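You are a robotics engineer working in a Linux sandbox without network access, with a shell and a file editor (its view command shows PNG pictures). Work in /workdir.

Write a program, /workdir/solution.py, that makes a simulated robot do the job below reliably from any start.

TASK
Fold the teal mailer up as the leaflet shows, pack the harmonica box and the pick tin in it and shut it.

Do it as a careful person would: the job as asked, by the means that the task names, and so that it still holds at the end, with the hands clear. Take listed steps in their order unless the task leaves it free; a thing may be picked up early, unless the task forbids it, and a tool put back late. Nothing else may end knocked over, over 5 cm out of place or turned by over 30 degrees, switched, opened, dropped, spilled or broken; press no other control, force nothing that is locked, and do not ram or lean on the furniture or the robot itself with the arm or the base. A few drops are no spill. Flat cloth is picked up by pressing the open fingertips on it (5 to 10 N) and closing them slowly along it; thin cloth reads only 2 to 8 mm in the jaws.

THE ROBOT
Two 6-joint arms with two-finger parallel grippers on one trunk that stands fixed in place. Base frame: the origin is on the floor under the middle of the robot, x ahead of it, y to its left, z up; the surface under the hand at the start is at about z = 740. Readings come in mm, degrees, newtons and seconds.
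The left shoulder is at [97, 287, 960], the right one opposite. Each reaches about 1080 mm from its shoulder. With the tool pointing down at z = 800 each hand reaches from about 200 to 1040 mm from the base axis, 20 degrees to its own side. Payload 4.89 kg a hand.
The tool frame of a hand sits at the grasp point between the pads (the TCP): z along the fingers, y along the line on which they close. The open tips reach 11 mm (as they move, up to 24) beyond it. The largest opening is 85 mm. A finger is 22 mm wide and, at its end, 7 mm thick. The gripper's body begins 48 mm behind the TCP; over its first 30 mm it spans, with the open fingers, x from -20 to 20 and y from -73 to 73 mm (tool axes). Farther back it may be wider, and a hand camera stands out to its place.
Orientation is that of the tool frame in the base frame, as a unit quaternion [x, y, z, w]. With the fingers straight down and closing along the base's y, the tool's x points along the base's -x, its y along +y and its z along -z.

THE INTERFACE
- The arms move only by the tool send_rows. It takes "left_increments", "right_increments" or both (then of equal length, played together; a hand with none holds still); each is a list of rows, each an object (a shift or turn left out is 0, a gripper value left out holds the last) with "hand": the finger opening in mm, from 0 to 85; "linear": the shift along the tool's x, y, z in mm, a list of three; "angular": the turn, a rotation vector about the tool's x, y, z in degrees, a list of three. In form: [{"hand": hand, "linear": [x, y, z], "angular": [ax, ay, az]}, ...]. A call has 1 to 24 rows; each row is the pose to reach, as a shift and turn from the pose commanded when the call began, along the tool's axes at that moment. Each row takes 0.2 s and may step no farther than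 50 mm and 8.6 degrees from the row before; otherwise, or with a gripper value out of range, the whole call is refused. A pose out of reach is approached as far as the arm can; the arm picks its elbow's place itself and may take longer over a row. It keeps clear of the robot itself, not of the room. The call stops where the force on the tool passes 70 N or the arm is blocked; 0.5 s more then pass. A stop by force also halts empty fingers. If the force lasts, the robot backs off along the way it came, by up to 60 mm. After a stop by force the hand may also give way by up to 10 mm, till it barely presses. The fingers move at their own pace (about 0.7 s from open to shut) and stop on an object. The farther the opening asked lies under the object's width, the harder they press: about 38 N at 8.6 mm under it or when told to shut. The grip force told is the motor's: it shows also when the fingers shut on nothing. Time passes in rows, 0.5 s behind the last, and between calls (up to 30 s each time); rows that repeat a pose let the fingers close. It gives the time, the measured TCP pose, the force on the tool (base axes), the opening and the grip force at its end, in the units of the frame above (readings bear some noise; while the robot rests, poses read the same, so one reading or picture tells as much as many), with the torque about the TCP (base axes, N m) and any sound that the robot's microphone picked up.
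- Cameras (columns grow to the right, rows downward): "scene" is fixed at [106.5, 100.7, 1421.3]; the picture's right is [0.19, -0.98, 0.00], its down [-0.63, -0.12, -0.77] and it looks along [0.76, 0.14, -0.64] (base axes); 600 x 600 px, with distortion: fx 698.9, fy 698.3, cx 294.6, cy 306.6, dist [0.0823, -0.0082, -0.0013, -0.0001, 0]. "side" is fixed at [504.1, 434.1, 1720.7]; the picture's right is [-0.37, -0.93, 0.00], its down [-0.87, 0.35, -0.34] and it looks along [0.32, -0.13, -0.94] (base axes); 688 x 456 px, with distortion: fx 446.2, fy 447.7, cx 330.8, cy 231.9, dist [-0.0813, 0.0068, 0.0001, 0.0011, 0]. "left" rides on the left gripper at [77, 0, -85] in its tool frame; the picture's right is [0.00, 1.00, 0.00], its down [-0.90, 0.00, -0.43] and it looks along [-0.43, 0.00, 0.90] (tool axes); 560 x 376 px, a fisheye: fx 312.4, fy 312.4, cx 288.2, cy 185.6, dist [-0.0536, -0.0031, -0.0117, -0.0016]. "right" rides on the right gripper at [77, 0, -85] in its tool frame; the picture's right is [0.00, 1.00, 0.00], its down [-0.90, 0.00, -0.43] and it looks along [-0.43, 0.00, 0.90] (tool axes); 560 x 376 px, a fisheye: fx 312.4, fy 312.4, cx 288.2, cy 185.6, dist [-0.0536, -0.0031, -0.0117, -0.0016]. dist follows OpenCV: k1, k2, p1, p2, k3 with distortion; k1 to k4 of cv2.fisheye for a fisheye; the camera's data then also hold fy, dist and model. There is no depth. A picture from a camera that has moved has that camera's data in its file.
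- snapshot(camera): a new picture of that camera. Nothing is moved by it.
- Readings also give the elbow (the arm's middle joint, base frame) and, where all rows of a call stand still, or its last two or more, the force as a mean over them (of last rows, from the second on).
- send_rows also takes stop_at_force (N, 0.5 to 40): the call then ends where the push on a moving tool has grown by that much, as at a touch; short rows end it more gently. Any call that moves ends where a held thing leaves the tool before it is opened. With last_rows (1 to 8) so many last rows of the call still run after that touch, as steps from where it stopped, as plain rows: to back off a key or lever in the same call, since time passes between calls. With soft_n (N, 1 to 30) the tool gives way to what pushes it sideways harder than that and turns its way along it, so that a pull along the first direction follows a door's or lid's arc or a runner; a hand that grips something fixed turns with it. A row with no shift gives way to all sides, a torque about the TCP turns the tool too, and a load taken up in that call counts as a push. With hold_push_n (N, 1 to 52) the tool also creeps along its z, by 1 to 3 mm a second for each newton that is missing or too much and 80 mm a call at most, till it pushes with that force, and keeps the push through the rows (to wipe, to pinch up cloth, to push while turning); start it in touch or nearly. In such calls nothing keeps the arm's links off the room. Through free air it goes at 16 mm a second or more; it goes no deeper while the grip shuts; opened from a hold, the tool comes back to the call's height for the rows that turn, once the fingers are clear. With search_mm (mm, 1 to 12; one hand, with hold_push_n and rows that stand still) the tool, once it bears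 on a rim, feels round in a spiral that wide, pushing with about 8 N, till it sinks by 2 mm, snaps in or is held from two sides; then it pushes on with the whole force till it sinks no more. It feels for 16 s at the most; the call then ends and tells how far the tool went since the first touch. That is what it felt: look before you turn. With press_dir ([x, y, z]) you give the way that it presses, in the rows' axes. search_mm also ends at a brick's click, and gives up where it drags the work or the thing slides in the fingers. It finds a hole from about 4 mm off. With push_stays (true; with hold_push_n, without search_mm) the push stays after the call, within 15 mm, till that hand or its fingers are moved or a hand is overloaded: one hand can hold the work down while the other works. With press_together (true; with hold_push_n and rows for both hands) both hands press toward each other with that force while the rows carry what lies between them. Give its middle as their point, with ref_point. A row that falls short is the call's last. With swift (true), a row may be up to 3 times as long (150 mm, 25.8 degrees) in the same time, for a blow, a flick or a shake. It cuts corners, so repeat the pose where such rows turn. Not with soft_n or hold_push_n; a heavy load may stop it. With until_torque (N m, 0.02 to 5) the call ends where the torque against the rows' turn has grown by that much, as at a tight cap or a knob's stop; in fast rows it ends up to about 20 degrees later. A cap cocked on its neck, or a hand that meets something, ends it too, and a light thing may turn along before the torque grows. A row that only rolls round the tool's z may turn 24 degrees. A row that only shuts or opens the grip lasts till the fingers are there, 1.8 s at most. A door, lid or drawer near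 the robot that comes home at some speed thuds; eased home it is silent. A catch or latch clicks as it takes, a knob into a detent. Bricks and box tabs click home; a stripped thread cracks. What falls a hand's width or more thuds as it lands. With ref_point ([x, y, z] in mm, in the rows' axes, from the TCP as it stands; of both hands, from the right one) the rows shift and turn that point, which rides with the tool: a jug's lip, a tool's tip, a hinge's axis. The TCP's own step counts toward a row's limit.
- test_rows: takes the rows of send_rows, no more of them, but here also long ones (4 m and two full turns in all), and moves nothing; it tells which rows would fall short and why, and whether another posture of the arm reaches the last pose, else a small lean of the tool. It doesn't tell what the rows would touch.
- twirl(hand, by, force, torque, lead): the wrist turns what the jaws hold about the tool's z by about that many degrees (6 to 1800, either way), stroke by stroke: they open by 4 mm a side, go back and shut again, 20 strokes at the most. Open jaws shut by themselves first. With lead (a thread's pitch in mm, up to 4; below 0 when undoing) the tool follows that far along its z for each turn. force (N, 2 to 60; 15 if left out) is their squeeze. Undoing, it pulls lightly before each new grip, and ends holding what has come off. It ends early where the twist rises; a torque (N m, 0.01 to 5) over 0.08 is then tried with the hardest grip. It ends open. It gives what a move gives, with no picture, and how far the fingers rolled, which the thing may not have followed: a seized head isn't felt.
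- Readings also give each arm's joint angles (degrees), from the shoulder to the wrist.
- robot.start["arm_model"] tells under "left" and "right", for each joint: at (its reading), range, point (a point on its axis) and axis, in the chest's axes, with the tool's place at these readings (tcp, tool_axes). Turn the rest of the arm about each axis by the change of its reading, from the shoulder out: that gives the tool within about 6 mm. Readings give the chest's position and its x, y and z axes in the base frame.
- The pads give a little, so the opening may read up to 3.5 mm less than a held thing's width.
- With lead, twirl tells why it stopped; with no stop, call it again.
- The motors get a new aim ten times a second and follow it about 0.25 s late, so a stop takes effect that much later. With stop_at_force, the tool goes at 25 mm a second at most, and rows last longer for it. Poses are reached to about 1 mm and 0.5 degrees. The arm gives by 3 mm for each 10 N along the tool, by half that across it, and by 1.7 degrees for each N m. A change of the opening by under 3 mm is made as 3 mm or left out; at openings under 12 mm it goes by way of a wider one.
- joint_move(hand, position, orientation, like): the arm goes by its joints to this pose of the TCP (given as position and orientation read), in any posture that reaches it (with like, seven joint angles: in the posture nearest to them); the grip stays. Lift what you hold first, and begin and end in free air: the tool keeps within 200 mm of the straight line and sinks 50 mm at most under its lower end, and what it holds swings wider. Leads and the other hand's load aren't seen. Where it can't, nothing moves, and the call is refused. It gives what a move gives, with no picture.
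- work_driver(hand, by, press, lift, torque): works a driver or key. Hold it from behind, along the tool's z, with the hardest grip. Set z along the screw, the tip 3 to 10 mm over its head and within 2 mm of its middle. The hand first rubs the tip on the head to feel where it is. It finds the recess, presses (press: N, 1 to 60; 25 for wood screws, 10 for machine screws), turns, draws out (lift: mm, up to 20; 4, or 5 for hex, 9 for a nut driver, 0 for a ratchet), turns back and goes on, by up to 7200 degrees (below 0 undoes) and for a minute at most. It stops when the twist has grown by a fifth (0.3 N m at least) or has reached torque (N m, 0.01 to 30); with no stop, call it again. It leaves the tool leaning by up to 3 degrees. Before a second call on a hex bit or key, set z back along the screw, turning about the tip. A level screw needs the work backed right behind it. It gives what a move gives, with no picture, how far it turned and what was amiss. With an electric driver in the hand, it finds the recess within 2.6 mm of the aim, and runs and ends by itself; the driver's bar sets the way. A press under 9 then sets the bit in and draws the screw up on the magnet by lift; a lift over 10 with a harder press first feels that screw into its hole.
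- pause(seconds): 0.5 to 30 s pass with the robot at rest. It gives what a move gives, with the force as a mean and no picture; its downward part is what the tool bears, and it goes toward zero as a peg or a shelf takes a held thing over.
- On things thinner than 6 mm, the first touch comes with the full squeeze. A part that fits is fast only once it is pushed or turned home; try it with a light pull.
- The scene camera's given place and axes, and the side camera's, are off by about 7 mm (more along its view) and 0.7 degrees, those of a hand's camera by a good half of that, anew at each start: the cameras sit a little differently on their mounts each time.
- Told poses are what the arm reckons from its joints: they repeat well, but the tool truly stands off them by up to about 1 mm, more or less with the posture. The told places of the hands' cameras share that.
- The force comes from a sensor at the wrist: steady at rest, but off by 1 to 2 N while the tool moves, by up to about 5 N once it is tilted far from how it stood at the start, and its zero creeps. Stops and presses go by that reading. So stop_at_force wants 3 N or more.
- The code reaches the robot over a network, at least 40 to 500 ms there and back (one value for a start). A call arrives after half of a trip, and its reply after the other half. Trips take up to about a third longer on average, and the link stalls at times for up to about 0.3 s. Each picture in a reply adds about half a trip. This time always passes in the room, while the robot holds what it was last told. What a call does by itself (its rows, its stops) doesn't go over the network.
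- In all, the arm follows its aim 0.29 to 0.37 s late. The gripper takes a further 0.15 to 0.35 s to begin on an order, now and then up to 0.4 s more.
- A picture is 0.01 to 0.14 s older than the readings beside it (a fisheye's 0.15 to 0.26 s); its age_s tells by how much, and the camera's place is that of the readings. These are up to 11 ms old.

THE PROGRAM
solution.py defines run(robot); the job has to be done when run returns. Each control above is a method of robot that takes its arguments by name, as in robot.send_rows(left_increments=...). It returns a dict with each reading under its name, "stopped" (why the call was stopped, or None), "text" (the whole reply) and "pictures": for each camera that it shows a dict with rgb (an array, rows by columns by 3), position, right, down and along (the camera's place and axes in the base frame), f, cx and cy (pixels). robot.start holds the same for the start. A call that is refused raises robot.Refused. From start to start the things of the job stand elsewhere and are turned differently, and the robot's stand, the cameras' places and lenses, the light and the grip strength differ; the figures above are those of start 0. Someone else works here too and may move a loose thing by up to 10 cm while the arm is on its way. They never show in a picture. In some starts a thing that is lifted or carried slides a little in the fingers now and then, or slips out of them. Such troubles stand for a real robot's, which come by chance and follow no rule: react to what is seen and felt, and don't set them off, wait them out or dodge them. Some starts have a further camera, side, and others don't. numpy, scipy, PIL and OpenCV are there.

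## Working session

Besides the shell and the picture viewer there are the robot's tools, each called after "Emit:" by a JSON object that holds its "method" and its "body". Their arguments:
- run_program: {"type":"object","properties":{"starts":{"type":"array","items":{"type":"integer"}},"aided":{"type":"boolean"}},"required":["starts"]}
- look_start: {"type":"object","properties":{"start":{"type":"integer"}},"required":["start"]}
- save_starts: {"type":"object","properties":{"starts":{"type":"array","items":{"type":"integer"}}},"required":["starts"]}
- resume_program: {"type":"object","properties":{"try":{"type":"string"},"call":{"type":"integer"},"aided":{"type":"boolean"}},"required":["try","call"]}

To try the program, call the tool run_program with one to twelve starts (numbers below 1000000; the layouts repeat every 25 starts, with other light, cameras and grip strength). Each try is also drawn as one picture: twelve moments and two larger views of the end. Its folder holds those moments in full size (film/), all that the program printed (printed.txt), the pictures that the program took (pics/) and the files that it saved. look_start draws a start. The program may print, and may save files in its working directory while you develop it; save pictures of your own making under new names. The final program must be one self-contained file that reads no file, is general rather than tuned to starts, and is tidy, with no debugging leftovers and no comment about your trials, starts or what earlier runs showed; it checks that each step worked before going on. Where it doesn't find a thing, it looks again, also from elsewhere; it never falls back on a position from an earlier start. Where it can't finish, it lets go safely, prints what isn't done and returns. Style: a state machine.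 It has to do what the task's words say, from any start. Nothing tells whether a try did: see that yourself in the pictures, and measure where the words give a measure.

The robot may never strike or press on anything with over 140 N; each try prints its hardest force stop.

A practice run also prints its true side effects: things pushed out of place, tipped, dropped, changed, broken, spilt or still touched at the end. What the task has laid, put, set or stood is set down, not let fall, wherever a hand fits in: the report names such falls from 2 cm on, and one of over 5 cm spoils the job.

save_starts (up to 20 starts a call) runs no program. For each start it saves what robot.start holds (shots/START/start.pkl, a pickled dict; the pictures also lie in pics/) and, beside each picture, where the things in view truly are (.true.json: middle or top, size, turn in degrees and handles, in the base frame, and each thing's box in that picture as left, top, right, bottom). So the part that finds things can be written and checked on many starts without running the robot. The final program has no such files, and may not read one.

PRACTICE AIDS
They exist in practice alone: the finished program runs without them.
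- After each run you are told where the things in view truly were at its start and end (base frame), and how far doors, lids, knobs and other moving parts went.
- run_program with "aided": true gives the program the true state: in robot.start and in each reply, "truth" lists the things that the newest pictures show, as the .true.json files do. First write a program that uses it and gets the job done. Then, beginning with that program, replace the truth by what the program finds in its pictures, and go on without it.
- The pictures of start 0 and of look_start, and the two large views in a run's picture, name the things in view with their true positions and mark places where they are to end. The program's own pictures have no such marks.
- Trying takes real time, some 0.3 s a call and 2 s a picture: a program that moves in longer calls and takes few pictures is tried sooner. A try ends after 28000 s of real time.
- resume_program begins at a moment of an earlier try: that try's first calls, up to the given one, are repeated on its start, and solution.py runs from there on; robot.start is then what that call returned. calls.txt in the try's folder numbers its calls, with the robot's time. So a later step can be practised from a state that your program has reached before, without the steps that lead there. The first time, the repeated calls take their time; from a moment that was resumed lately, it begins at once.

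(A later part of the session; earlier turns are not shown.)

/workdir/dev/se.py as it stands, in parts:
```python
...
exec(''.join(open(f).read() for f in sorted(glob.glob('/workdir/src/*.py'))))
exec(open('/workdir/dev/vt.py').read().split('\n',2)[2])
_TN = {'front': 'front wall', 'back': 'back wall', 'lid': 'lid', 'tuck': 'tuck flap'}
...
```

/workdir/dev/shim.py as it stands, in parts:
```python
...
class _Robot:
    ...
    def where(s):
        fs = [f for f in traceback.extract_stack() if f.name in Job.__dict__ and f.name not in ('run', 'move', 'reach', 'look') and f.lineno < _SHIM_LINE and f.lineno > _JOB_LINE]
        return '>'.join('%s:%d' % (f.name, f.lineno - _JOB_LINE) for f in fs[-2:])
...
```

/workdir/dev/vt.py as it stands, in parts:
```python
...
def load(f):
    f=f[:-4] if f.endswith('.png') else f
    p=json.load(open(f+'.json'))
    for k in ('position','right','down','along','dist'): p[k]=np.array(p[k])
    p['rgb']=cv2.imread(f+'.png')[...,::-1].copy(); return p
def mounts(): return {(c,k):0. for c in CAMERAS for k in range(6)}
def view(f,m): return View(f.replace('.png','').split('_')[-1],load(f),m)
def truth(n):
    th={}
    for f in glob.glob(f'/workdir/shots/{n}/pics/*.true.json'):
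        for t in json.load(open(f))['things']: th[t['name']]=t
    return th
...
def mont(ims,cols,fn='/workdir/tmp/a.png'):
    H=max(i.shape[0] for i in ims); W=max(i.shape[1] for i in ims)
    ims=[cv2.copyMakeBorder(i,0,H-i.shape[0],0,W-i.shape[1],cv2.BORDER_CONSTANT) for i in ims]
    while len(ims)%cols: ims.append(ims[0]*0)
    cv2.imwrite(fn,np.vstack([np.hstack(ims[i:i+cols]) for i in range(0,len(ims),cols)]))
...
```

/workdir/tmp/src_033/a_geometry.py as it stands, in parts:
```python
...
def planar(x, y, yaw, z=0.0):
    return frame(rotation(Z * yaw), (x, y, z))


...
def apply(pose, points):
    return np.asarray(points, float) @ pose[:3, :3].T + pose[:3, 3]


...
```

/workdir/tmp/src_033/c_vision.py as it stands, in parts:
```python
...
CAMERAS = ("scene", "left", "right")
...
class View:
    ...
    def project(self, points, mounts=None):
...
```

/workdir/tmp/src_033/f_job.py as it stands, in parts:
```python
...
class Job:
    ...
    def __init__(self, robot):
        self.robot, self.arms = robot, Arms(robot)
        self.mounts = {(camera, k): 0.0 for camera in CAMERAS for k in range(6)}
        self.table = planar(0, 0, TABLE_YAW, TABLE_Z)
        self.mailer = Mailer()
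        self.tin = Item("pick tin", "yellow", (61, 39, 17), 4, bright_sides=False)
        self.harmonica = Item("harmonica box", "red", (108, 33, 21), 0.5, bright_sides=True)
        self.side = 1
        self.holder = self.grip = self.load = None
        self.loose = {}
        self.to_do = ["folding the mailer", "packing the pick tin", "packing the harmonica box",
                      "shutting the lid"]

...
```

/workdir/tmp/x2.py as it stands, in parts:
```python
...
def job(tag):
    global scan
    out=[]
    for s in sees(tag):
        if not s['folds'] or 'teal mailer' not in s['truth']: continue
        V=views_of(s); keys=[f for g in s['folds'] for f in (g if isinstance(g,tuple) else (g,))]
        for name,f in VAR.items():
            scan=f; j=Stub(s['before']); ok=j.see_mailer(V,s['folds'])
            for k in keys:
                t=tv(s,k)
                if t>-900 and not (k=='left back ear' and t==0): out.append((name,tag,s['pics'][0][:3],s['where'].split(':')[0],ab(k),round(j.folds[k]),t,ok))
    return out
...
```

View /workdir/tmp/a.png

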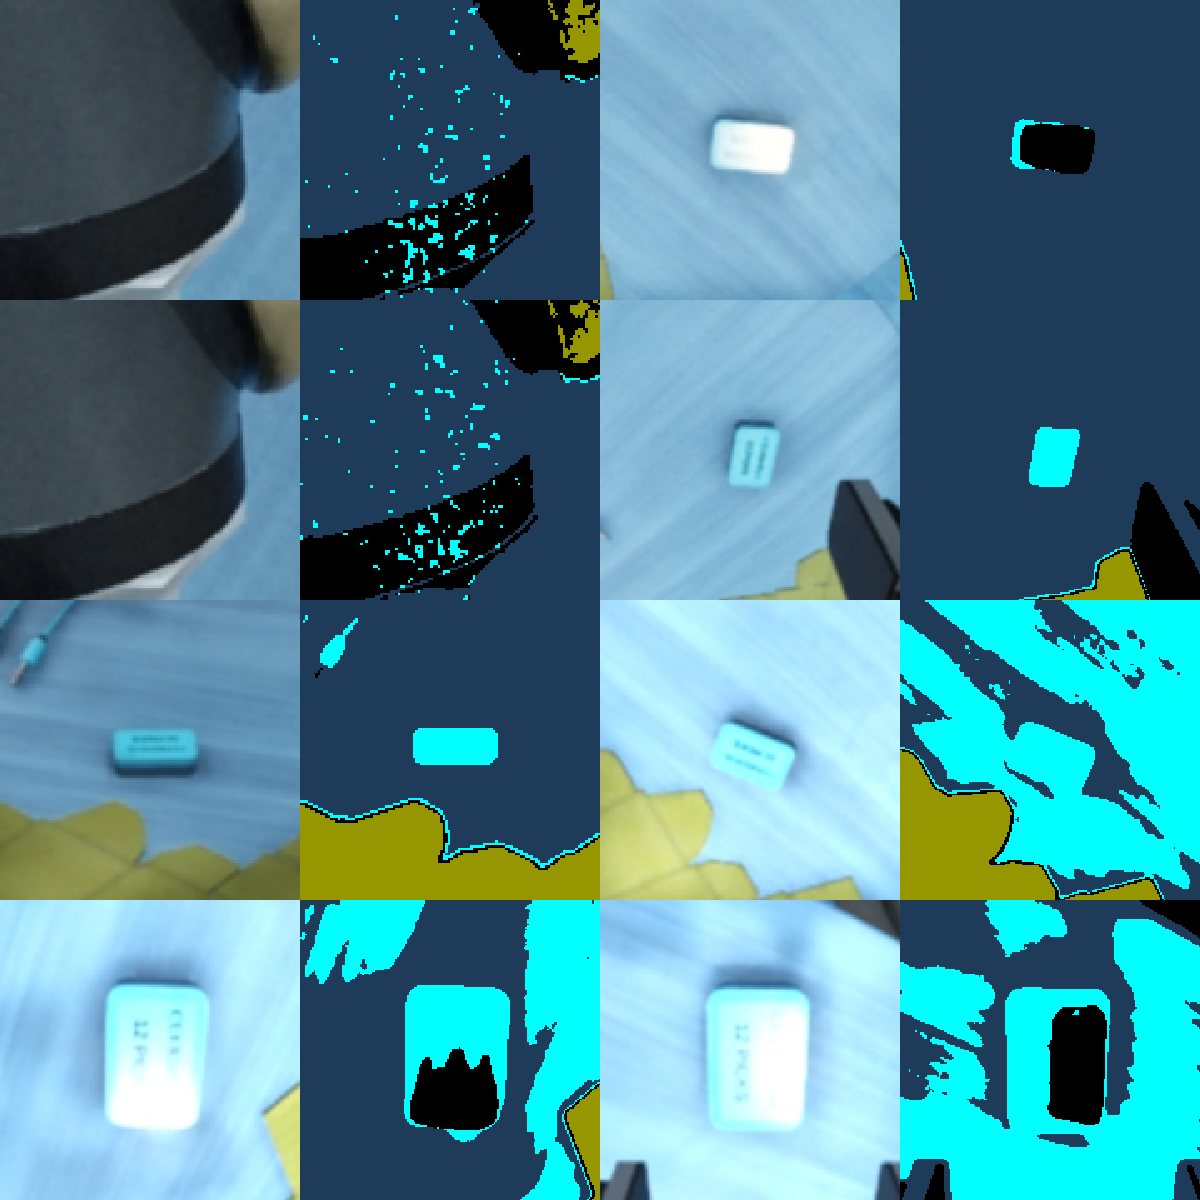

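Emit:
{"method": "save_starts", "body": {"starts": [200,201,202,203,204,205,206,207,208,209,210,211,212,213,214,215,216,217,218,219]}}

```text
shots/200: start.pkl, pics/000_scene.true.json, pics/000_right.true.json, pics/000_left.true.json, pics/000_side.true.json
shots/201: start.pkl, pics/000_scene.true.json, pics/000_right.true.json, pics/000_left.true.json, pics/000_side.true.json
shots/202: start.pkl, pics/000_scene.true.json, pics/000_right.true.json, pics/000_left.true.json, pics/000_side.true.json
shots/203: start.pkl, pics/000_scene.true.json, pics/000_right.true.json, pics/000_left.true.json, pics/000_side.true.json
shots/204: start.pkl, pics/000_scene.true.json, pics/000_right.true.json, pics/000_left.true.json, pics/000_side.true.json
shots/205: start.pkl, pics/000_scene.true.json, pics/000_right.true.json, pics/000_left.true.json, pics/000_side.true.json
shots/206: start.pkl, pics/000_scene.true.json, pics/000_right.true.json, pics/000_left.true.json, pics/000_side.true.json
shots/207: start.pkl, pics/000_scene.true.json, pics/000_right.true.json, pics/000_left.true.json, pics/000_side.true.json
shots/208: start.pkl, pics/000_scene.true.json, pics/000_right.true.json, pics/000_left.true.json, pics/000_side.true.json
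shots/209: start.pkl, pics/000_scene.true.json, pics/000_right.true.json, pics/000_left.true.json, pics/000_side.true.json
shots/210: start.pkl, pics/000_scene.true.json, pics/000_right.true.json, pics/000_left.true.json, pics/000_side.true.json
shots/211: start.pkl, pics/000_scene.true.json, pics/000_right.true.json, pics/000_left.true.json, pics/000_side.true.json
shots/212: start.pkl, pics/000_scene.true.json, pics/000_right.true.json, pics/000_left.true.json, pics/000_side.true.json
shots/213: start.pkl, pics/000_scene.true.json, pics/000_right.true.json, pics/000_left.true.json, pics/000_side.true.json
shots/214: start.pkl, pics/000_scene.true.json, pics/000_right.true.json, pics/000_left.true.json, pics/000_side.true.json
shots/215: start.pkl, pics/000_scene.true.json, pics/000_right.true.json, pics/000_left.true.json, pics/000_side.true.json
shots/216: start.pkl, pics/000_scene.true.json, pics/000_right.true.json, pics/000_left.true.json, pics/000_side.true.json
shots/217: start.pkl, pics/000_scene.true.json, pics/000_right.true.json, pics/000_left.true.json, pics/000_side.true.json
shots/218: start.pkl, pics/000_scene.true.json, pics/000_right.true.json, pics/000_left.true.json, pics/000_side.true.json
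shots/219: start.pkl, pics/000_scene.true.json, pics/000_right.true.json, pics/000_left.true.json, pics/000_side.true.json
```

```bash
cd /workdir
cat dev/vt.py; cat src/d_arms.py
```

```text
import sys,glob,json,time
exec(''.join(open(f).read() for f in sorted(glob.glob('/workdir/src/[abc]_*.py'))))
np.set_printoptions(precision=1,suppress=True,linewidth=200)
def load(f):
    f=f[:-4] if f.endswith('.png') else f
    p=json.load(open(f+'.json'))
    for k in ('position','right','down','along','dist'): p[k]=np.array(p[k])
    p['rgb']=cv2.imread(f+'.png')[...,::-1].copy(); return p
def mounts(): return {(c,k):0. for c in CAMERAS for k in range(6)}
def view(f,m): return View(f.replace('.png','').split('_')[-1],load(f),m)
def truth(n):
    th={}
    for f in glob.glob(f'/workdir/shots/{n}/pics/*.true.json'):
        for t in json.load(open(f))['things']: th[t['name']]=t
    return th
def over(v,thing,sc=1,reach=3):
    im=cv2.resize(np.ascontiguousarray(v.lens['rgb'][...,::-1]),None,fx=sc,fy=sc,interpolation=cv2.INTER_CUBIC); F=thing.frames(thing.state)
    for n,c,o in thing.parts(F,v.pose()[:3,3]):
        for p in v.project(apply(F[n],o[0])): cv2.circle(im,tuple(np.int32((p+.5)*sc-.5+.5).tolist()),0 if sc<2 else 1,(255,0,255),-1)
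    for n,P,t,nr in v.edges(thing,thing.state,reach):
        for p in t: cv2.circle(im,tuple(np.int32((p+.5)*sc).tolist()),1,(0,255,255),-1)
    return im
def mont(ims,cols,fn='/workdir/tmp/a.png'):
    H=max(i.shape[0] for i in ims); W=max(i.shape[1] for i in ims)
    ims=[cv2.copyMakeBorder(i,0,H-i.shape[0],0,W-i.shape[1],cv2.BORDER_CONSTANT) for i in ims]
    while len(ims)%cols: ims.append(ims[0]*0)
    cv2.imwrite(fn,np.vstack([np.hstack(ims[i:i+cols]) for i in range(0,len(ims),cols)]))
AREA=(planar(740*.707+330*.707,740*.707-330*.707,-135,TABLE_Z),560,220)
def err(th,t): return vec(th.state['x']-t['centre'][0],th.state['y']-t['centre'][1],wrap(th.state['yaw']-t['yaw'],th.period))
# ---------------------------------------------------------------- the arms

HANDS = ("left", "right")
SHOULDER = {"left": vec(60, 420, 0), "right": vec(60, -420, 0)}
CLEAR_HEIGHT = 240.0
FORCE_LIMIT = 45.0
JAWS = [(x, y, z) for x in (-11, 11) for y in (-9, 9) for z in (-55, 26)]


class Setback(Exception):
    """A step did not go as planned."""


class Flaw(Setback):
    """A fold has not come out as it should, but the mailer is still held as believed."""


def tip_reach(width):
    """How far the fingertips stand beyond the TCP at this opening."""
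    return math.sqrt(57.5**2 - (width / 2 - 5.7) ** 2) - 32.8


def tool_axes(z, x):
    z = unit(z)
    x = unit(x - z * (z @ x))
    return np.column_stack([x, np.cross(z, x), z])


def pointing_down(heading, lean=0.0):
    """Tool axes with the camera facing the heading and the fingers leaning that way."""
    return rotation(Z * heading) @ rotation(-Y * lean) @ tool_axes(-Z, -X)


def tips_at(point, axes, width=0.0, offset=(0, 0)):
    return frame(axes, point - axes @ vec(*offset, tip_reach(width)))


def touching(point, axes, push, width=0.0):
    """The pose in which the fingertips' leading corner, for this push, lies at the point."""
    lead = np.clip(8 * axes.T @ unit(push), -1, 1)
    return tips_at(point, axes, width, (11 * lead[0], (7 + width / 2) * lead[1]))


def backed(pose, length):
    return pose @ shift(0, 0, -length)


def raised(pose, height):
    return shift(0, 0, height) @ pose


def from_shoulder(hand, point):
    return vec(*point[:2], 0) - SHOULDER[hand]


def within_reach(hand, point, radius):
    out = from_shoulder(hand, point)
    return point - unit(out) * max(0.0, np.linalg.norm(out) - radius)


class Arms:
    """Plays paths of poses (base frame) and watches over forces and what the hands hold."""

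    def __init__(self, robot):
        self.robot, self.reading = robot, dict(robot.start)
        self.aim = {hand: self.pose(hand) for hand in HANDS}
        self.holds = {}
        self.clicked = False

    def pose(self, hand):
        return frame(Rotation.from_quat(self.reading[hand + "_orientation"]).as_matrix(),
                     self.reading[hand + "_position"])

    def opening(self, hand):
        return self.reading[hand + "_opening"]

    def force(self, hand):
        return vec(*self.reading[hand + "_force"])

    def take(self, reply):
        self.reading.update(reply)
        self.clicked |= "click" in str(reply.get("heard", ""))
        return reply

    def rows(self, paths, speed):
        """Cut the paths into rows, so that the hands pass their waypoints together."""
        length = max(len(path) for path in paths.values())
        here, rows = {hand: self.aim[hand] for hand in paths}, []
        for k in range(length):
            there = {hand: path[min(k, len(path) - 1)] for hand, path in paths.items()}
            count = math.ceil(max(max(distance(here[hand], there[hand]) / speed, 1e-3,
                                      np.linalg.norm(turn_of(inverse(here[hand]) @ there[hand])) / 8.2)
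                                  for hand in paths))
            rows += [{hand: blend(here[hand], there[hand], part) for hand in paths}
                     for part in steps(0, 1, 1.0001 / count)]
            here = there
        return rows

    def send(self, rows, grip, **options):
        increments = {}
        for hand in rows[0]:
            moves = [inverse(self.aim[hand]) @ row[hand] for row in rows]
            opening = {"hand": float(grip[hand])} if hand in grip else {}
            increments[hand + "_increments"] = [
                {"linear": move[:3, 3].tolist(), "angular": turn_of(move).tolist(), **opening}
                for move in moves]
        try:
            reply = self.take(self.robot.send_rows(**increments, **options))
        except self.robot.Refused as refusal:
            raise Setback(f"a move was refused ({refusal})") from refusal
        trouble = reply["stopped"] or next((key for key in reply if "out of reach" in key), None)
        self.aim.update({hand: self.pose(hand) for hand in HANDS} if trouble else rows[-1])
        return trouble

    def move(self, paths, grip=None, speed=45.0):
        """speed is in mm a row; grip gives openings that are asked for as the move begins."""
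        grip, rows, before = grip or {}, self.rows(paths, speed), dict(self.aim)
        restarts = 0
        while rows:
            batch, rows = rows[:24], rows[24:]
            trouble = self.send(batch, grip)
            self.check()
            if trouble:
                restarts += 1
                if "left the tool" not in trouble or restarts > 5:
                    raise Setback(f"a move ended early ({trouble})")
                # Fingers that lift off a surface end the call as a lost load does. Both hands
                # then take up their aims again, as the resting one may have had to press.
                gaps = [sum(distance(row[hand], self.aim[hand]) for hand in row) for row in batch]
                rest = [{**before, **row} for row in batch[int(np.argmin(gaps)):] + rows]
                rows = self.rows({hand: [row[hand] for row in rest] for hand in HANDS}, speed)

    def check(self):
        for hand in HANDS:
            if hand in self.holds and self.opening(hand) < self.holds[hand]:
                del self.holds[hand]
                raise Setback(f"the {hand} hand has lost its hold")
            if np.linalg.norm(self.force(hand)) > FORCE_LIMIT:
                raise Setback(f"the {hand} hand has met something")

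    def set_fingers(self, hand, width):
        self.holds.pop(hand, None)
        self.move({hand: [self.aim[hand]]}, {hand: width})

    def grasp(self, hand, width, least, most):
        """Close the fingers; from now on the opening has to stay over least."""
        self.set_fingers(hand, width)
        if not least < self.opening(hand) < most:
            raise Setback(f"the {hand} hand's grip reads {self.opening(hand):.1f} mm")
        self.holds[hand] = least

    def lower(self, hand, depth):
        """Sink slowly till the hand or its load bears on something; tell what depth is left."""
        goal = raised(self.aim[hand], -depth)
        self.send(self.rows({hand: [goal]}, max(2.0, depth / 12)), {}, stop_at_force=5)
        self.check()
        return self.aim[hand][2, 3] - goal[2, 3]

    def travel(self, goals, grip=None, height=CLEAR_HEIGHT, then=None):
        """Go up, across at a clear height and down to the goals, then along further paths."""
        def lifted(pose):
            return raised(pose, max(0.0, TABLE_Z + height + 24 - pose[2, 3]))

        paths = {}
        for hand, goal in goals.items():
            start, end = lifted(self.aim[hand]), lifted(goal)
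            middle = blend(start, end, 0.5)
            if np.linalg.norm(turn_of(inverse(start) @ end)) > 130:
                middle[:3, :3] = pointing_down(0)  # the short way round may pass the wrist's limit
            paths[hand] = [start, middle, end, goal] + (then or {}).get(hand, [])
        self.move(paths, grip)

    def pause(self, seconds):
        self.take(self.robot.pause(seconds=seconds))
```

Emit:
{"method": "save_starts", "body": {"starts": [220,221,222,223,224,225,226,227,228,229,230,231,232,233,234,235,236,237,238,239]}}

```text
shots/220: start.pkl, pics/000_scene.true.json, pics/000_right.true.json, pics/000_left.true.json, pics/000_side.true.json
shots/221: start.pkl, pics/000_scene.true.json, pics/000_right.true.json, pics/000_left.true.json, pics/000_side.true.json
shots/222: start.pkl, pics/000_scene.true.json, pics/000_right.true.json, pics/000_left.true.json, pics/000_side.true.json
shots/223: start.pkl, pics/000_scene.true.json, pics/000_right.true.json, pics/000_left.true.json, pics/000_side.true.json
shots/224: start.pkl, pics/000_scene.true.json, pics/000_right.true.json, pics/000_left.true.json, pics/000_side.true.json
shots/225: start.pkl, pics/000_scene.true.json, pics/000_right.true.json, pics/000_left.true.json, pics/000_side.true.json
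shots/226: start.pkl, pics/000_scene.true.json, pics/000_right.true.json, pics/000_left.true.json, pics/000_side.true.json
shots/227: start.pkl, pics/000_scene.true.json, pics/000_right.true.json, pics/000_left.true.json, pics/000_side.true.json
shots/228: start.pkl, pics/000_scene.true.json, pics/000_right.true.json, pics/000_left.true.json, pics/000_side.true.json
shots/229: start.pkl, pics/000_scene.true.json, pics/000_right.true.json, pics/000_left.true.json, pics/000_side.true.json
shots/230: start.pkl, pics/000_scene.true.json, pics/000_right.true.json, pics/000_left.true.json, pics/000_side.true.json
shots/231: start.pkl, pics/000_scene.true.json, pics/000_right.true.json, pics/000_left.true.json, pics/000_side.true.json
shots/232: start.pkl, pics/000_scene.true.json, pics/000_right.true.json, pics/000_left.true.json, pics/000_side.true.json
shots/233: start.pkl, pics/000_scene.true.json, pics/000_right.true.json, pics/000_left.true.json, pics/000_side.true.json
shots/234: start.pkl, pics/000_scene.true.json, pics/000_right.true.json, pics/000_left.true.json, pics/000_side.true.json
shots/235: start.pkl, pics/000_scene.true.json, pics/000_right.true.json, pics/000_left.true.json, pics/000_side.true.json
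shots/236: start.pkl, pics/000_scene.true.json, pics/000_right.true.json, pics/000_left.true.json, pics/000_side.true.json
shots/237: start.pkl, pics/000_scene.true.json, pics/000_right.true.json, pics/000_left.true.json, pics/000_side.true.json
shots/238: start.pkl, pics/000_scene.true.json, pics/000_right.true.json, pics/000_left.true.json, pics/000_side.true.json
shots/239: start.pkl, pics/000_scene.true.json, pics/000_right.true.json, pics/000_left.true.json, pics/000_side.true.json
```

Emit:
{"method": "save_starts", "body": {"starts": [240,241,242,243,244,245,246,247,248,249,250,251,252,253,254,255,256,257,258,259]}}

```text
shots/240: start.pkl, pics/000_scene.true.json, pics/000_right.true.json, pics/000_left.true.json, pics/000_side.true.json
shots/241: start.pkl, pics/000_scene.true.json, pics/000_right.true.json, pics/000_left.true.json, pics/000_side.true.json
shots/242: start.pkl, pics/000_scene.true.json, pics/000_right.true.json, pics/000_left.true.json, pics/000_side.true.json
shots/243: start.pkl, pics/000_scene.true.json, pics/000_right.true.json, pics/000_left.true.json, pics/000_side.true.json
shots/244: start.pkl, pics/000_scene.true.json, pics/000_right.true.json, pics/000_left.true.json, pics/000_side.true.json
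shots/245: start.pkl, pics/000_scene.true.json, pics/000_right.true.json, pics/000_left.true.json, pics/000_side.true.json
shots/246: start.pkl, pics/000_scene.true.json, pics/000_right.true.json, pics/000_left.true.json, pics/000_side.true.json
shots/247: start.pkl, pics/000_scene.true.json, pics/000_right.true.json, pics/000_left.true.json, pics/000_side.true.json
shots/248: start.pkl, pics/000_scene.true.json, pics/000_right.true.json, pics/000_left.true.json, pics/000_side.true.json
shots/249: start.pkl, pics/000_scene.true.json, pics/000_right.true.json, pics/000_left.true.json, pics/000_side.true.json
shots/250: start.pkl, pics/000_scene.true.json, pics/000_right.true.json, pics/000_left.true.json, pics/000_side.true.json
shots/251: start.pkl, pics/000_scene.true.json, pics/000_right.true.json, pics/000_left.true.json, pics/000_side.true.json
shots/252: start.pkl, pics/000_scene.true.json, pics/000_right.true.json, pics/000_left.true.json, pics/000_side.true.json
shots/253: start.pkl, pics/000_scene.true.json, pics/000_right.true.json, pics/000_left.true.json, pics/000_side.true.json
shots/254: start.pkl, pics/000_scene.true.json, pics/000_right.true.json, pics/000_left.true.json, pics/000_side.true.json
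shots/255: start.pkl, pics/000_scene.true.json, pics/000_right.true.json, pics/000_left.true.json, pics/000_side.true.json
shots/256: start.pkl, pics/000_scene.true.json, pics/000_right.true.json, pics/000_left.true.json, pics/000_side.true.json
shots/257: start.pkl, pics/000_scene.true.json, pics/000_right.true.json, pics/000_left.true.json, pics/000_side.true.json
shots/258: start.pkl, pics/000_scene.true.json, pics/000_right.true.json, pics/000_left.true.json, pics/000_side.true.json
shots/259: start.pkl, pics/000_scene.true.json, pics/000_right.true.json, pics/000_left.true.json, pics/000_side.true.json
```

Emit:
{"method": "save_starts", "body": {"starts": [260,261,262,263,264,265,266,267,268,269,270,271,272,273,274,275,276,277,278,279]}}

```text
shots/260: start.pkl, pics/000_scene.true.json, pics/000_right.true.json, pics/000_left.true.json, pics/000_side.true.json
shots/261: start.pkl, pics/000_scene.true.json, pics/000_right.true.json, pics/000_left.true.json, pics/000_side.true.json
shots/262: start.pkl, pics/000_scene.true.json, pics/000_right.true.json, pics/000_left.true.json, pics/000_side.true.json
shots/263: start.pkl, pics/000_scene.true.json, pics/000_right.true.json, pics/000_left.true.json, pics/000_side.true.json
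shots/264: start.pkl, pics/000_scene.true.json, pics/000_right.true.json, pics/000_left.true.json, pics/000_side.true.json
shots/265: start.pkl, pics/000_scene.true.json, pics/000_right.true.json, pics/000_left.true.json, pics/000_side.true.json
shots/266: start.pkl, pics/000_scene.true.json, pics/000_right.true.json, pics/000_left.true.json, pics/000_side.true.json
shots/267: start.pkl, pics/000_scene.true.json, pics/000_right.true.json, pics/000_left.true.json, pics/000_side.true.json
shots/268: start.pkl, pics/000_scene.true.json, pics/000_right.true.json, pics/000_left.true.json, pics/000_side.true.json
shots/269: start.pkl, pics/000_scene.true.json, pics/000_right.true.json, pics/000_left.true.json, pics/000_side.true.json
shots/270: start.pkl, pics/000_scene.true.json, pics/000_right.true.json, pics/000_left.true.json, pics/000_side.true.json
shots/271: start.pkl, pics/000_scene.true.json, pics/000_right.true.json, pics/000_left.true.json, pics/000_side.true.json
shots/272: start.pkl, pics/000_scene.true.json, pics/000_right.true.json, pics/000_left.true.json, pics/000_side.true.json
shots/273: start.pkl, pics/000_scene.true.json, pics/000_right.true.json, pics/000_left.true.json, pics/000_side.true.json
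shots/274: start.pkl, pics/000_scene.true.json, pics/000_right.true.json, pics/000_left.true.json, pics/000_side.true.json
shots/275: start.pkl, pics/000_scene.true.json, pics/000_right.true.json, pics/000_left.true.json, pics/000_side.true.json
shots/276: start.pkl, pics/000_scene.true.json, pics/000_right.true.json, pics/000_left.true.json, pics/000_side.true.json
shots/277: start.pkl, pics/000_scene.true.json, pics/000_right.true.json, pics/000_left.true.json, pics/000_side.true.json
shots/278: start.pkl, pics/000_scene.true.json, pics/000_right.true.json, pics/000_left.true.json, pics/000_side.true.json
shots/279: start.pkl, pics/000_scene.true.json, pics/000_right.true.json, pics/000_left.true.json, pics/000_side.true.json
```

Emit:
{"method": "save_starts", "body": {"starts": [280,281,282,283,284,285,286,287,288,289,290,291,292,293,294,295,296,297,124,134]}}

```text
shots/280: start.pkl, pics/000_scene.true.json, pics/000_right.true.json, pics/000_left.true.json, pics/000_side.true.json
shots/281: start.pkl, pics/000_scene.true.json, pics/000_right.true.json, pics/000_left.true.json, pics/000_side.true.json
shots/282: start.pkl, pics/000_scene.true.json, pics/000_right.true.json, pics/000_left.true.json, pics/000_side.true.json
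shots/283: start.pkl, pics/000_scene.true.json, pics/000_right.true.json, pics/000_left.true.json, pics/000_side.true.json
shots/284: start.pkl, pics/000_scene.true.json, pics/000_right.true.json, pics/000_left.true.json, pics/000_side.true.json
shots/285: start.pkl, pics/000_scene.true.json, pics/000_right.true.json, pics/000_left.true.json, pics/000_side.true.json
shots/286: start.pkl, pics/000_scene.true.json, pics/000_right.true.json, pics/000_left.true.json, pics/000_side.true.json
shots/287: start.pkl, pics/000_scene.true.json, pics/000_right.true.json, pics/000_left.true.json, pics/000_side.true.json
shots/288: start.pkl, pics/000_scene.true.json, pics/000_right.true.json, pics/000_left.true.json, pics/000_side.true.json
shots/289: start.pkl, pics/000_scene.true.json, pics/000_right.true.json, pics/000_left.true.json, pics/000_side.true.json
shots/290: start.pkl, pics/000_scene.true.json, pics/000_right.true.json, pics/000_left.true.json, pics/000_side.true.json
shots/291: start.pkl, pics/000_scene.true.json, pics/000_right.true.json, pics/000_left.true.json, pics/000_side.true.json
shots/292: start.pkl, pics/000_scene.true.json, pics/000_right.true.json, pics/000_left.true.json, pics/000_side.true.json
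shots/293: start.pkl, pics/000_scene.true.json, pics/000_right.true.json, pics/000_left.true.json, pics/000_side.true.json
shots/294: start.pkl, pics/000_scene.true.json, pics/000_right.true.json, pics/000_left.true.json, pics/000_side.true.json
shots/295: start.pkl, pics/000_scene.true.json, pics/000_right.true.json, pics/000_left.true.json, pics/000_side.true.json
shots/296: start.pkl, pics/000_scene.true.json, pics/000_right.true.json, pics/000_left.true.json, pics/000_side.true.json
shots/297: start.pkl, pics/000_scene.true.json, pics/000_right.true.json, pics/000_left.true.json, pics/000_side.true.json
shots/124: start.pkl, pics/000_scene.true.json, pics/000_right.true.json, pics/000_left.true.json, pics/000_side.true.json
shots/134: start.pkl, pics/000_scene.true.json, pics/000_right.true.json, pics/000_left.true.json, pics/000_side.true.json
```

```bash
cd /workdir
cat > tmp/ph.py <<'E'
exec(open('/workdir/dev/vt.py').read())
import os,pickle
rows=[]
for n in sorted(int(x) for x in os.listdir('/workdir/shots')):
    T=truth(n)
    for cam in CAMERAS:
        v=view(f'/workdir/shots/{n}/pics/000_{cam}',mounts()); h,w=v.wood.shape
        def col(P):
            q=v.project(np.array(P,float)); ok=(q[:,0]>3)&(q[:,0]<w-4)&(q[:,1]>3)&(q[:,1]<h-4)
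            if ok.sum()<len(q)*.5: return np.full(3,np.nan)
            q=q[ok].astype(int); return np.median(v.rgb[q[:,1],q[:,0]],0)
        def patch(name,hx,hy,dz):
            t=T[name]; F=planar(*t['centre'][:2],t['yaw'],t['centre'][2]+dz)
            return col(apply(F,[(x,y,0) for x in np.linspace(-hx,hx,7) for y in np.linspace(-hy,hy,5)]))
        t=T['pick tin']['centre']
        wood=col([(t[0]+55*math.cos(a),t[1]+55*math.sin(a),740) for a in np.linspace(0,6.2,30)])
        t=T['harmonica box']['centre']
        wood2=col([(t[0]+80*math.cos(a),t[1]+80*math.sin(a),740) for a in np.linspace(0,6.2,30)])
        rows.append((n,cam,wood,wood2,patch('teal mailer',60,60,1),patch('pick tin',20,10,8),patch('harmonica box',40,8,10),(v.rgb[...,0]>252).mean(),(v.rgb[...,1]>252).mean()))
pickle.dump(rows,open('/workdir/tmp/ph.pkl','wb'))
def hsv(c): return cv2.cvtColor(np.float32(c)[None]/256,cv2.COLOR_RGB2HSV)[0]
np.set_printoptions(precision=2)
for cam in CAMERAS:
    R=[r for r in rows if r[1]==cam]
    for k,name in ((2,'wood'),(3,'wood2'),(4,'teal'),(5,'tin'),(6,'harm')):
        c=np.array([r[k] for r in R]); c=c[~np.isnan(c[:,0])]
        if len(c)<5: continue
        H=hsv(c); H[:,0]=np.where(H[:,0]>270,H[:,0]-360,H[:,0])
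        print(cam,name,len(c),*[ 'HSV'[i]+str(np.percentile(H[:,i],[0,3,50,97,100])) for i in range(3)])
    print(cam,'clipR',sorted([(round(r[7],2),round(r[8],2),r[0]) for r in R])[-8:])
E
python3 tmp/ph.py
```

```text
scene wood 140 H[28.15 29.74 35.14 39.48 41.73] S[0.25 0.31 0.46 0.56 0.62] V[0.39 0.59 0.68 0.82 0.84]
scene wood2 140 H[28.43 31.59 35.95 40.11 41.69] S[0.31 0.34 0.43 0.51 0.58] V[0.44 0.63 0.74 0.88 0.94]
scene teal 140 H[151.85 160.77 169.76 177.4  179.34] S[0.35 0.38 0.46 0.5  0.52] V[0.3  0.46 0.56 0.66 0.7 ]
scene tin 140 H[27.8  33.51 46.54 51.98 57.52] S[0.14 0.25 0.59 0.71 0.75] V[0.22 0.47 0.78 0.94 0.98]
scene harm 140 H[-2.78  2.33  7.17 31.17 50.44] S[0.02 0.13 0.58 0.8  0.88] V[0.36 0.5  0.77 0.95 1.  ]
scene clipR [(np.float64(0.0), np.float64(0.0), 291), (np.float64(0.0), np.float64(0.0), 292), (np.float64(0.0), np.float64(0.0), 293), (np.float64(0.0), np.float64(0.0), 294), (np.float64(0.0), np.float64(0.0), 295), (np.float64(0.0), np.float64(0.0), 297), (np.float64(0.01), np.float64(0.0), 260), (np.float64(0.01), np.float64(0.0), 296)]
left wood 140 H[31.27 32.83 36.9  41.18 45.17] S[0.21 0.3  0.38 0.46 0.47] V[0.61 0.72 0.83 0.97 1.  ]
left wood2 96 H[32.32 33.06 37.9  42.61 45.99] S[0.23 0.28 0.36 0.44 0.46] V[0.72 0.76 0.86 1.   1.  ]
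left teal 140 H[ 16.55  27.81 169.09 177.17 180.14] S[0.06 0.17 0.37 0.45 0.6 ] V[0.19 0.22 0.68 0.82 0.87]
left tin 139 H[40.21 42.85 48.57 55.41 57.64] S[0.21 0.27 0.46 0.6  0.63] V[0.68 0.78 0.9  0.99 1.  ]
left harm 72 H[ 2.64  3.18  6.71 17.45 23.44] S[0.35 0.41 0.53 0.71 0.8 ] V[0.08 0.13 0.87 0.98 0.99]
left clipR [(np.float64(0.05), np.float64(0.0), 285), (np.float64(0.09), np.float64(0.0), 134), (np.float64(0.12), np.float64(0.0), 211), (np.float64(0.12), np.float64(0.0), 219), (np.float64(0.12), np.float64(0.0), 229), (np.float64(0.12), np.float64(0.0), 249), (np.float64(0.24), np.float64(0.02), 257), (np.float64(0.26), np.float64(0.0), 9)]
right wood 140 H[31.75 32.93 36.18 41.48 48.9 ] S[0.28 0.3  0.39 0.46 0.5 ] V[0.63 0.66 0.79 0.94 1.  ]
right wood2 140 H[ 6.69 15.39 31.35 45.71 68.12] S[0.04 0.14 0.32 0.49 0.7 ] V[0.06 0.08 0.17 0.92 1.  ]
right teal 140 H[ 28.28  48.16 170.09 177.7  183.2 ] S[0.11 0.2  0.4  0.46 0.48] V[0.18 0.33 0.67 0.82 0.94]
right tin 140 H[43.03 45.42 49.32 56.29 59.61] S[0.26 0.3  0.53 0.65 0.67] V[0.75 0.75 0.9  1.   1.  ]
right harm 140 H[ 2.6   5.18 25.45 41.46 46.7 ] S[0.02 0.08 0.33 0.68 0.78] V[0.03 0.04 0.13 0.98 1.  ]
right clipR [(np.float64(0.09), np.float64(0.0), 241), (np.float64(0.12), np.float64(0.01), 233), (np.float64(0.15), np.float64(0.01), 212), (np.float64(0.16), np.float64(0.0), 244), (np.float64(0.19), np.float64(0.01), 209), (np.float64(0.29), np.float64(0.01), 220), (np.float64(0.42), np.float64(0.02), 248), (np.float64(0.48), np.float64(0.08), 124)]
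```

```bash
cd /workdir && python3 - <<'E'
import pickle,numpy as np
np.set_printoptions(precision=1,suppress=True)
s=pickle.load(open('shots/134/start.pkl','rb'))
print(list(s))
m=s['arm_model']; print(type(m), list(m)); import pprint; pprint.pprint(m['right'],width=200)
for k in s:
    if k.startswith(('right','chest')): print(k,s[k])
E
ls runs/033_start134/pics | head -8; cat runs/033_start134/pics/$(ls runs/033_start134/pics | grep json | sed -n 6p) | head -c 600
```

```text
['stopped', 'text', 'clock', 'left_position', 'left_orientation', 'left_force', 'left_moment', 'left_opening', 'left_finger_force', 'left_joint angles', 'left_elbow', 'right_position', 'right_orientation', 'right_force', 'right_moment', 'right_opening', 'right_finger_force', 'right_joint angles', 'right_elbow', 'chest position', 'chest axes', 'pictures', 'arm_model']
<class 'dict'> ['left', 'right']
{'at': [27.12, 20.32, 0.0, 82.11, 102.35, 89.94, 27.04],
 'axis': [[0.0, 0.0, 1.0], [-0.4559, 0.89, 0.0], [0.0, 0.0, 0.0], [-0.4559, 0.89, 0.0], [0.4559, -0.89, 0.0], [-0.89, -0.4559, 0.0012], [-0.0016, 0.0004, -1.0]],
 'point': [[60.0, -420.0, 0.0], [-2.9, -297.2, 0.0], [-2.9, -297.2, 0.0], [188.1, -346.5, 398.6], [528.9, -172.0, 314.2], [471.0, -58.9, 314.2], [559.8, -13.3, 214.1]],
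 'range': [[-170.0, 170.0], [-95.0, 112.0], [0.0, 0.0], [2.0, 164.0], [-66.0, 273.0], [-170.0, 170.0], [-175.0, 175.0]],
 'slides': [False, False, False, False, False, False, False],
 'tcp': [559.6, -13.3, 72.1],
 'tool_axes': [[-1.0, -0.0015, 0.0016], [-0.0015, 1.0, 0.0004], [-0.0016, 0.0004, -1.0]]}
right_position [559.8, -13.0, 1032.1]
right_orientation [-0.001, 1.0, 0.0, -0.001]
right_force [-0.1, -0.1, -0.2]
right_moment [0.01, -0.01, 0.0]
right_opening 85.3
right_finger_force 0.0
right_joint angles [27.1, 20.3, 0.0, 82.1, 102.4, 89.9, 27.0]
right_elbow [188.0, -346.1, 1358.9]
chest position [0.0, -0.0, 960.1]
chest axes [[1.0, 0.0, 0.0], [0.0, 1.0, 0.0], [0.0, 0.0, 1.0]]
000_left.json
000_left.png
000_right.json
000_right.png
000_scene.json
000_scene.png
000_side.json
000_side.png
{"position": [378.7, 493.2, 1106.6], "right": [0.0007, 1.0, 0.0009], "down": [0.9022, -0.001, 0.4314], "along": [0.4314, 0.0006, -0.9022], "f": 312.4, "cx": 288.2, "cy": 185.6, "fy": 312.4, "dist": [-0.0536, -0.0031, -0.0117, -0.0016], "model": "fisheye", "age_s": 0.177}
```

```bash
cd /workdir && cat > tmp/s4.py <<'E'
exec(open('/workdir/dev/vt.py').read())
def pair(f,sc=0.6):
    v=view(f,mounts()); rgb=np.uint8(np.clip(v.rgb,0,255)); m=np.zeros_like(rgb); m[v.wood]=(110,70,30); m[v.masks['teal']]=(0,150,150); m[v.masks['yellow']]=(255,255,0); m[v.masks['red']]=(255,0,0)
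    return [cv2.resize(np.ascontiguousarray(i[...,::-1]),None,fx=sc,fy=sc,interpolation=cv2.INTER_AREA) for i in (rgb,m)]
if __name__=='__main__':
    ims=[]
    for f in sys.argv[2:]: ims+=pair(f,float(sys.argv[1]))
    mont(ims,4)
E
python3 tmp/s4.py 0.6 shots/134/pics/000_scene $(ls runs/033_start134/pics/*scene.png | sed -n '3p;4p;5p') shots/260/pics/000_scene shots/296/pics/000_scene
```

```text
(no output)
```

View /workdir/tmp/a.png

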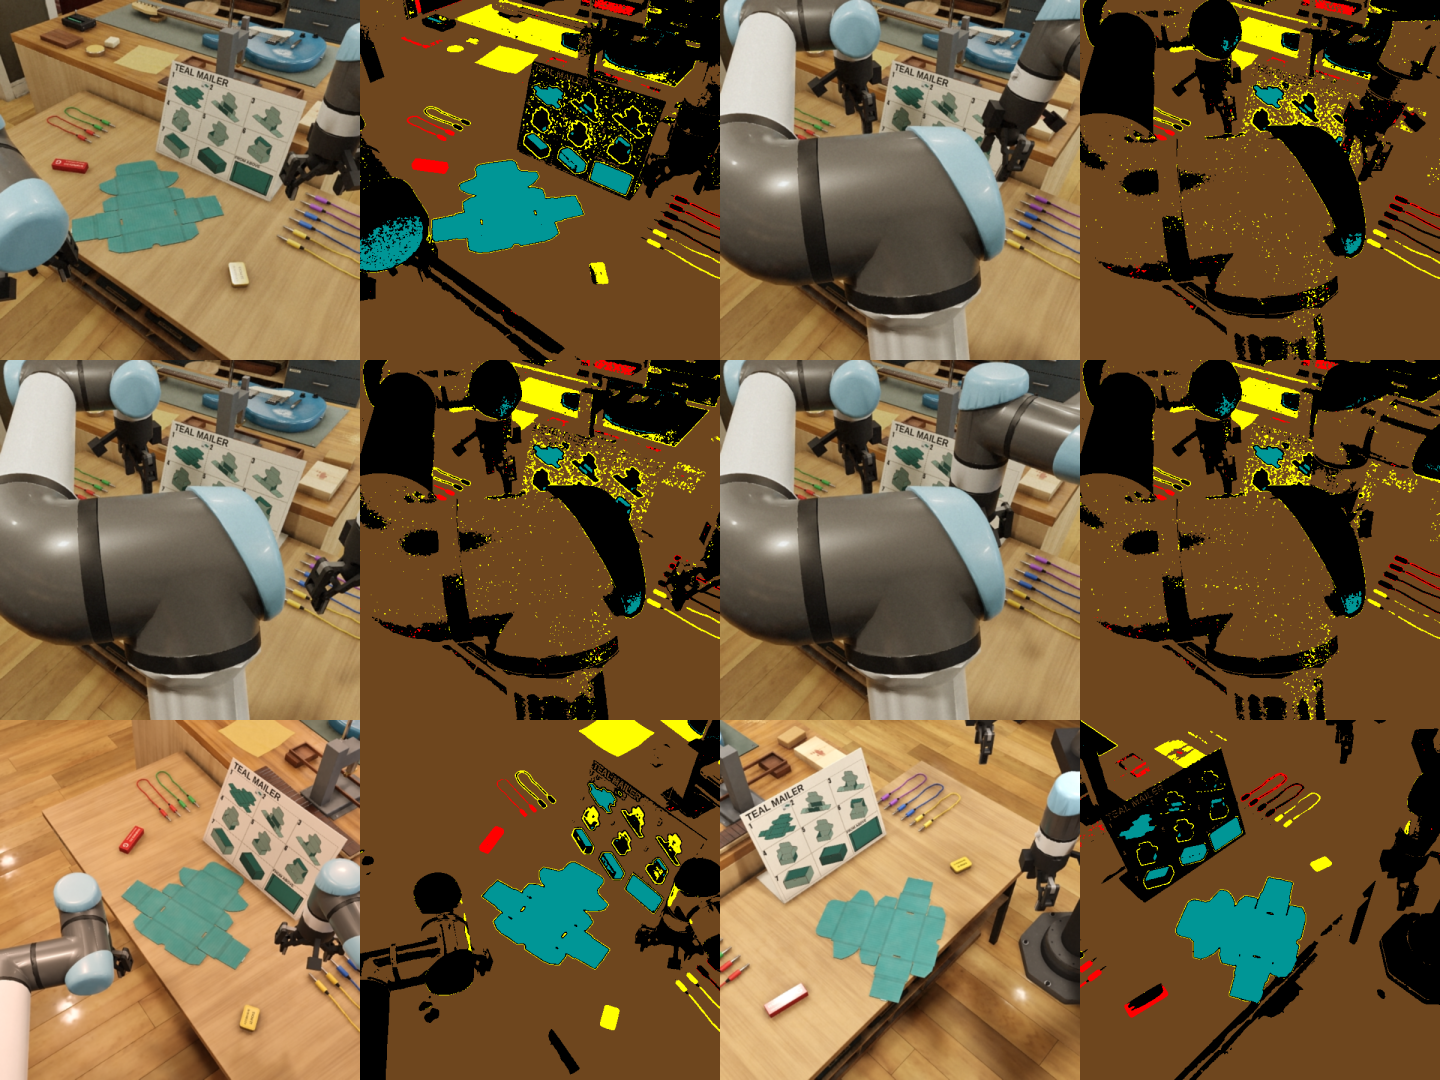

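```bash
cd /workdir && python3 tmp/s4.py 0.62 shots/124/pics/000_right shots/248/pics/000_right shots/220/pics/000_right shots/257/pics/000_left $(ls runs/033_start124/pics/*right.png | sed -n '3p;4p;6p;18p')
```

```text
(no output)
```

View /workdir/tmp/a.png

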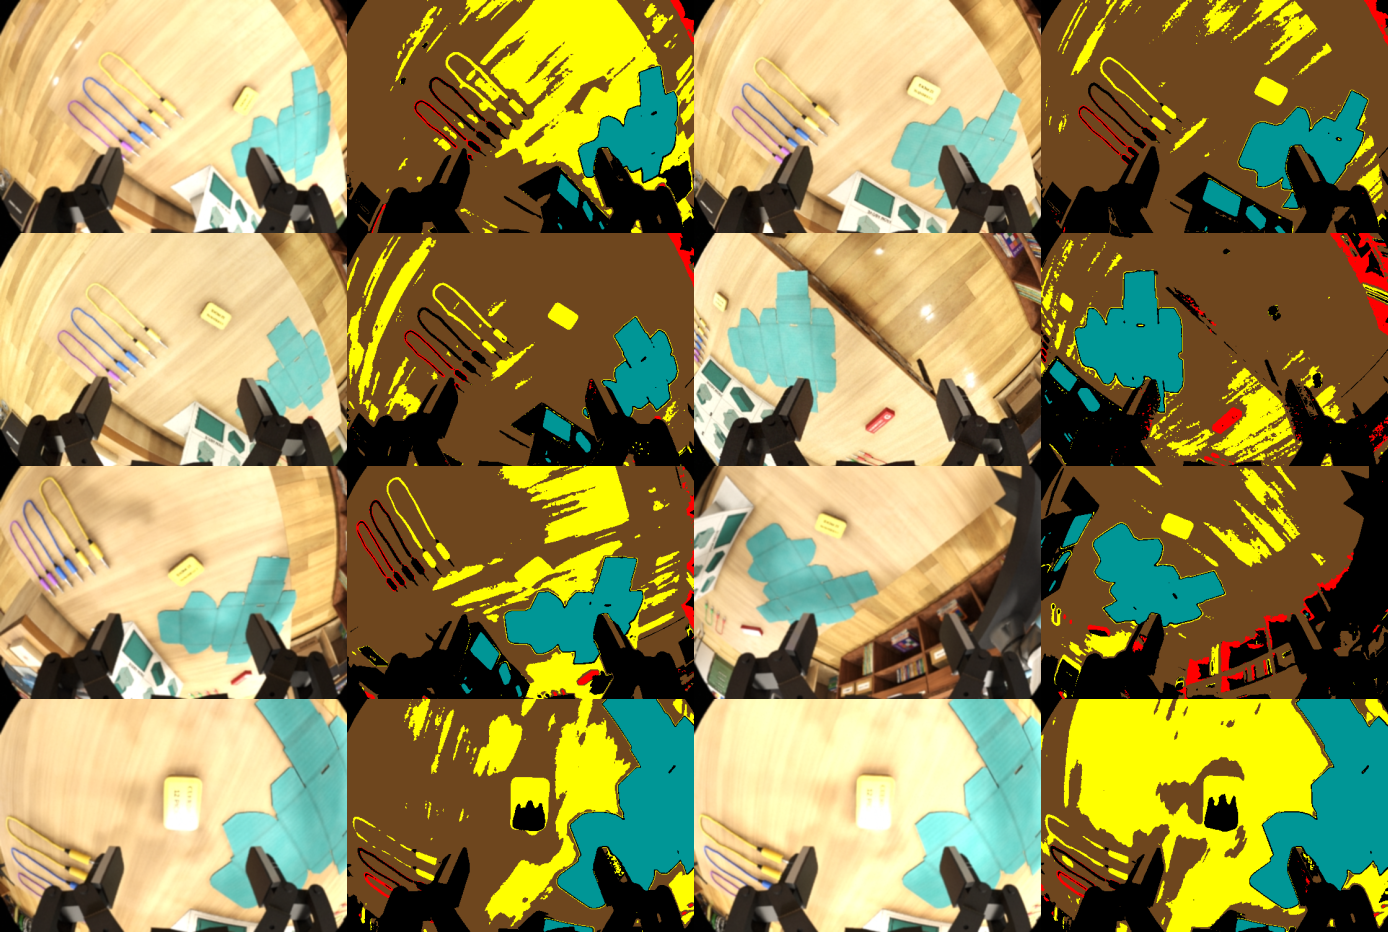

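```bash
cd /workdir && cat src/a_geometry.py | sed -n 1,85p; cat dev/ed.py
```

```text
import math
from collections import Counter

import cv2
import numpy as np
from scipy.spatial.transform import Rotation

# ---------------------------------------------------------------- geometry
# Lengths are in mm, angles in degrees; a pose is a 4 x 4 matrix.

X, Y, Z = np.eye(3)
ORIGIN = np.zeros(3)
TABLE_Z = 740.0
TABLE_YAW = -135.0


def vec(*values):
    return np.array(values, float)


def unit(v):
    return np.asarray(v, float) / np.linalg.norm(v)


def cos_sin(angle):
    return math.cos(math.radians(angle)), math.sin(math.radians(angle))


def wrap(angle, period=360):
    return (angle + period / 2) % period - period / 2


def steps(start, end, size):
    """Evenly spaced values after start, up to and including end."""
    return list(np.linspace(start, end, max(1, math.ceil(abs(end - start) / size)) + 1)[1:])


def rotation(turn):
    return cv2.Rodrigues(np.radians(np.asarray(turn, float)))[0]


def turn_of(pose):
    return np.degrees(Rotation.from_matrix(pose[:3, :3]).as_rotvec())


def yaw_of(pose):
    return math.degrees(math.atan2(pose[1, 0], pose[0, 0]))


def frame(axes, point):
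    pose = np.eye(4)
    pose[:3, :3], pose[:3, 3] = axes, point
    return pose


def shift(*point):
    return frame(np.eye(3), point)


def about(point, axis, angle):
    axes = rotation(unit(axis) * angle)
    return frame(axes, point - axes @ point)


def planar(x, y, yaw, z=0.0):
    return frame(rotation(Z * yaw), (x, y, z))


def inverse(pose):
    return frame(pose[:3, :3].T, -pose[:3, :3].T @ pose[:3, 3])


def apply(pose, points):
    return np.asarray(points, float) @ pose[:3, :3].T + pose[:3, 3]


def blend(a, b, part):
    axes = a[:3, :3] @ rotation(part * turn_of(inverse(a) @ b))
    return frame(axes, a[:3, 3] * (1 - part) + b[:3, 3] * part)


def distance(a, b):
    return float(np.linalg.norm(a[:3, 3] - b[:3, 3]))


def rep(p,a,b):
    import glob
    p=glob.glob('/workdir/src/%s*.py'%p)[0] if len(p)==1 else p
    s=open(p).read(); assert s.count(a)==1,(a,s.count(a)); open(p,'w').write(s.replace(a,b))
def between(p,a,b,new):
    import glob
    p=glob.glob('/workdir/src/%s*.py'%p)[0] if len(p)==1 else p
    s=open(p).read(); assert s.count(a)==1,(a,s.count(a)); i=s.index(a); j=s.index(b,i+1); open(p,'w').write(s[:i]+new+s[j:])
```

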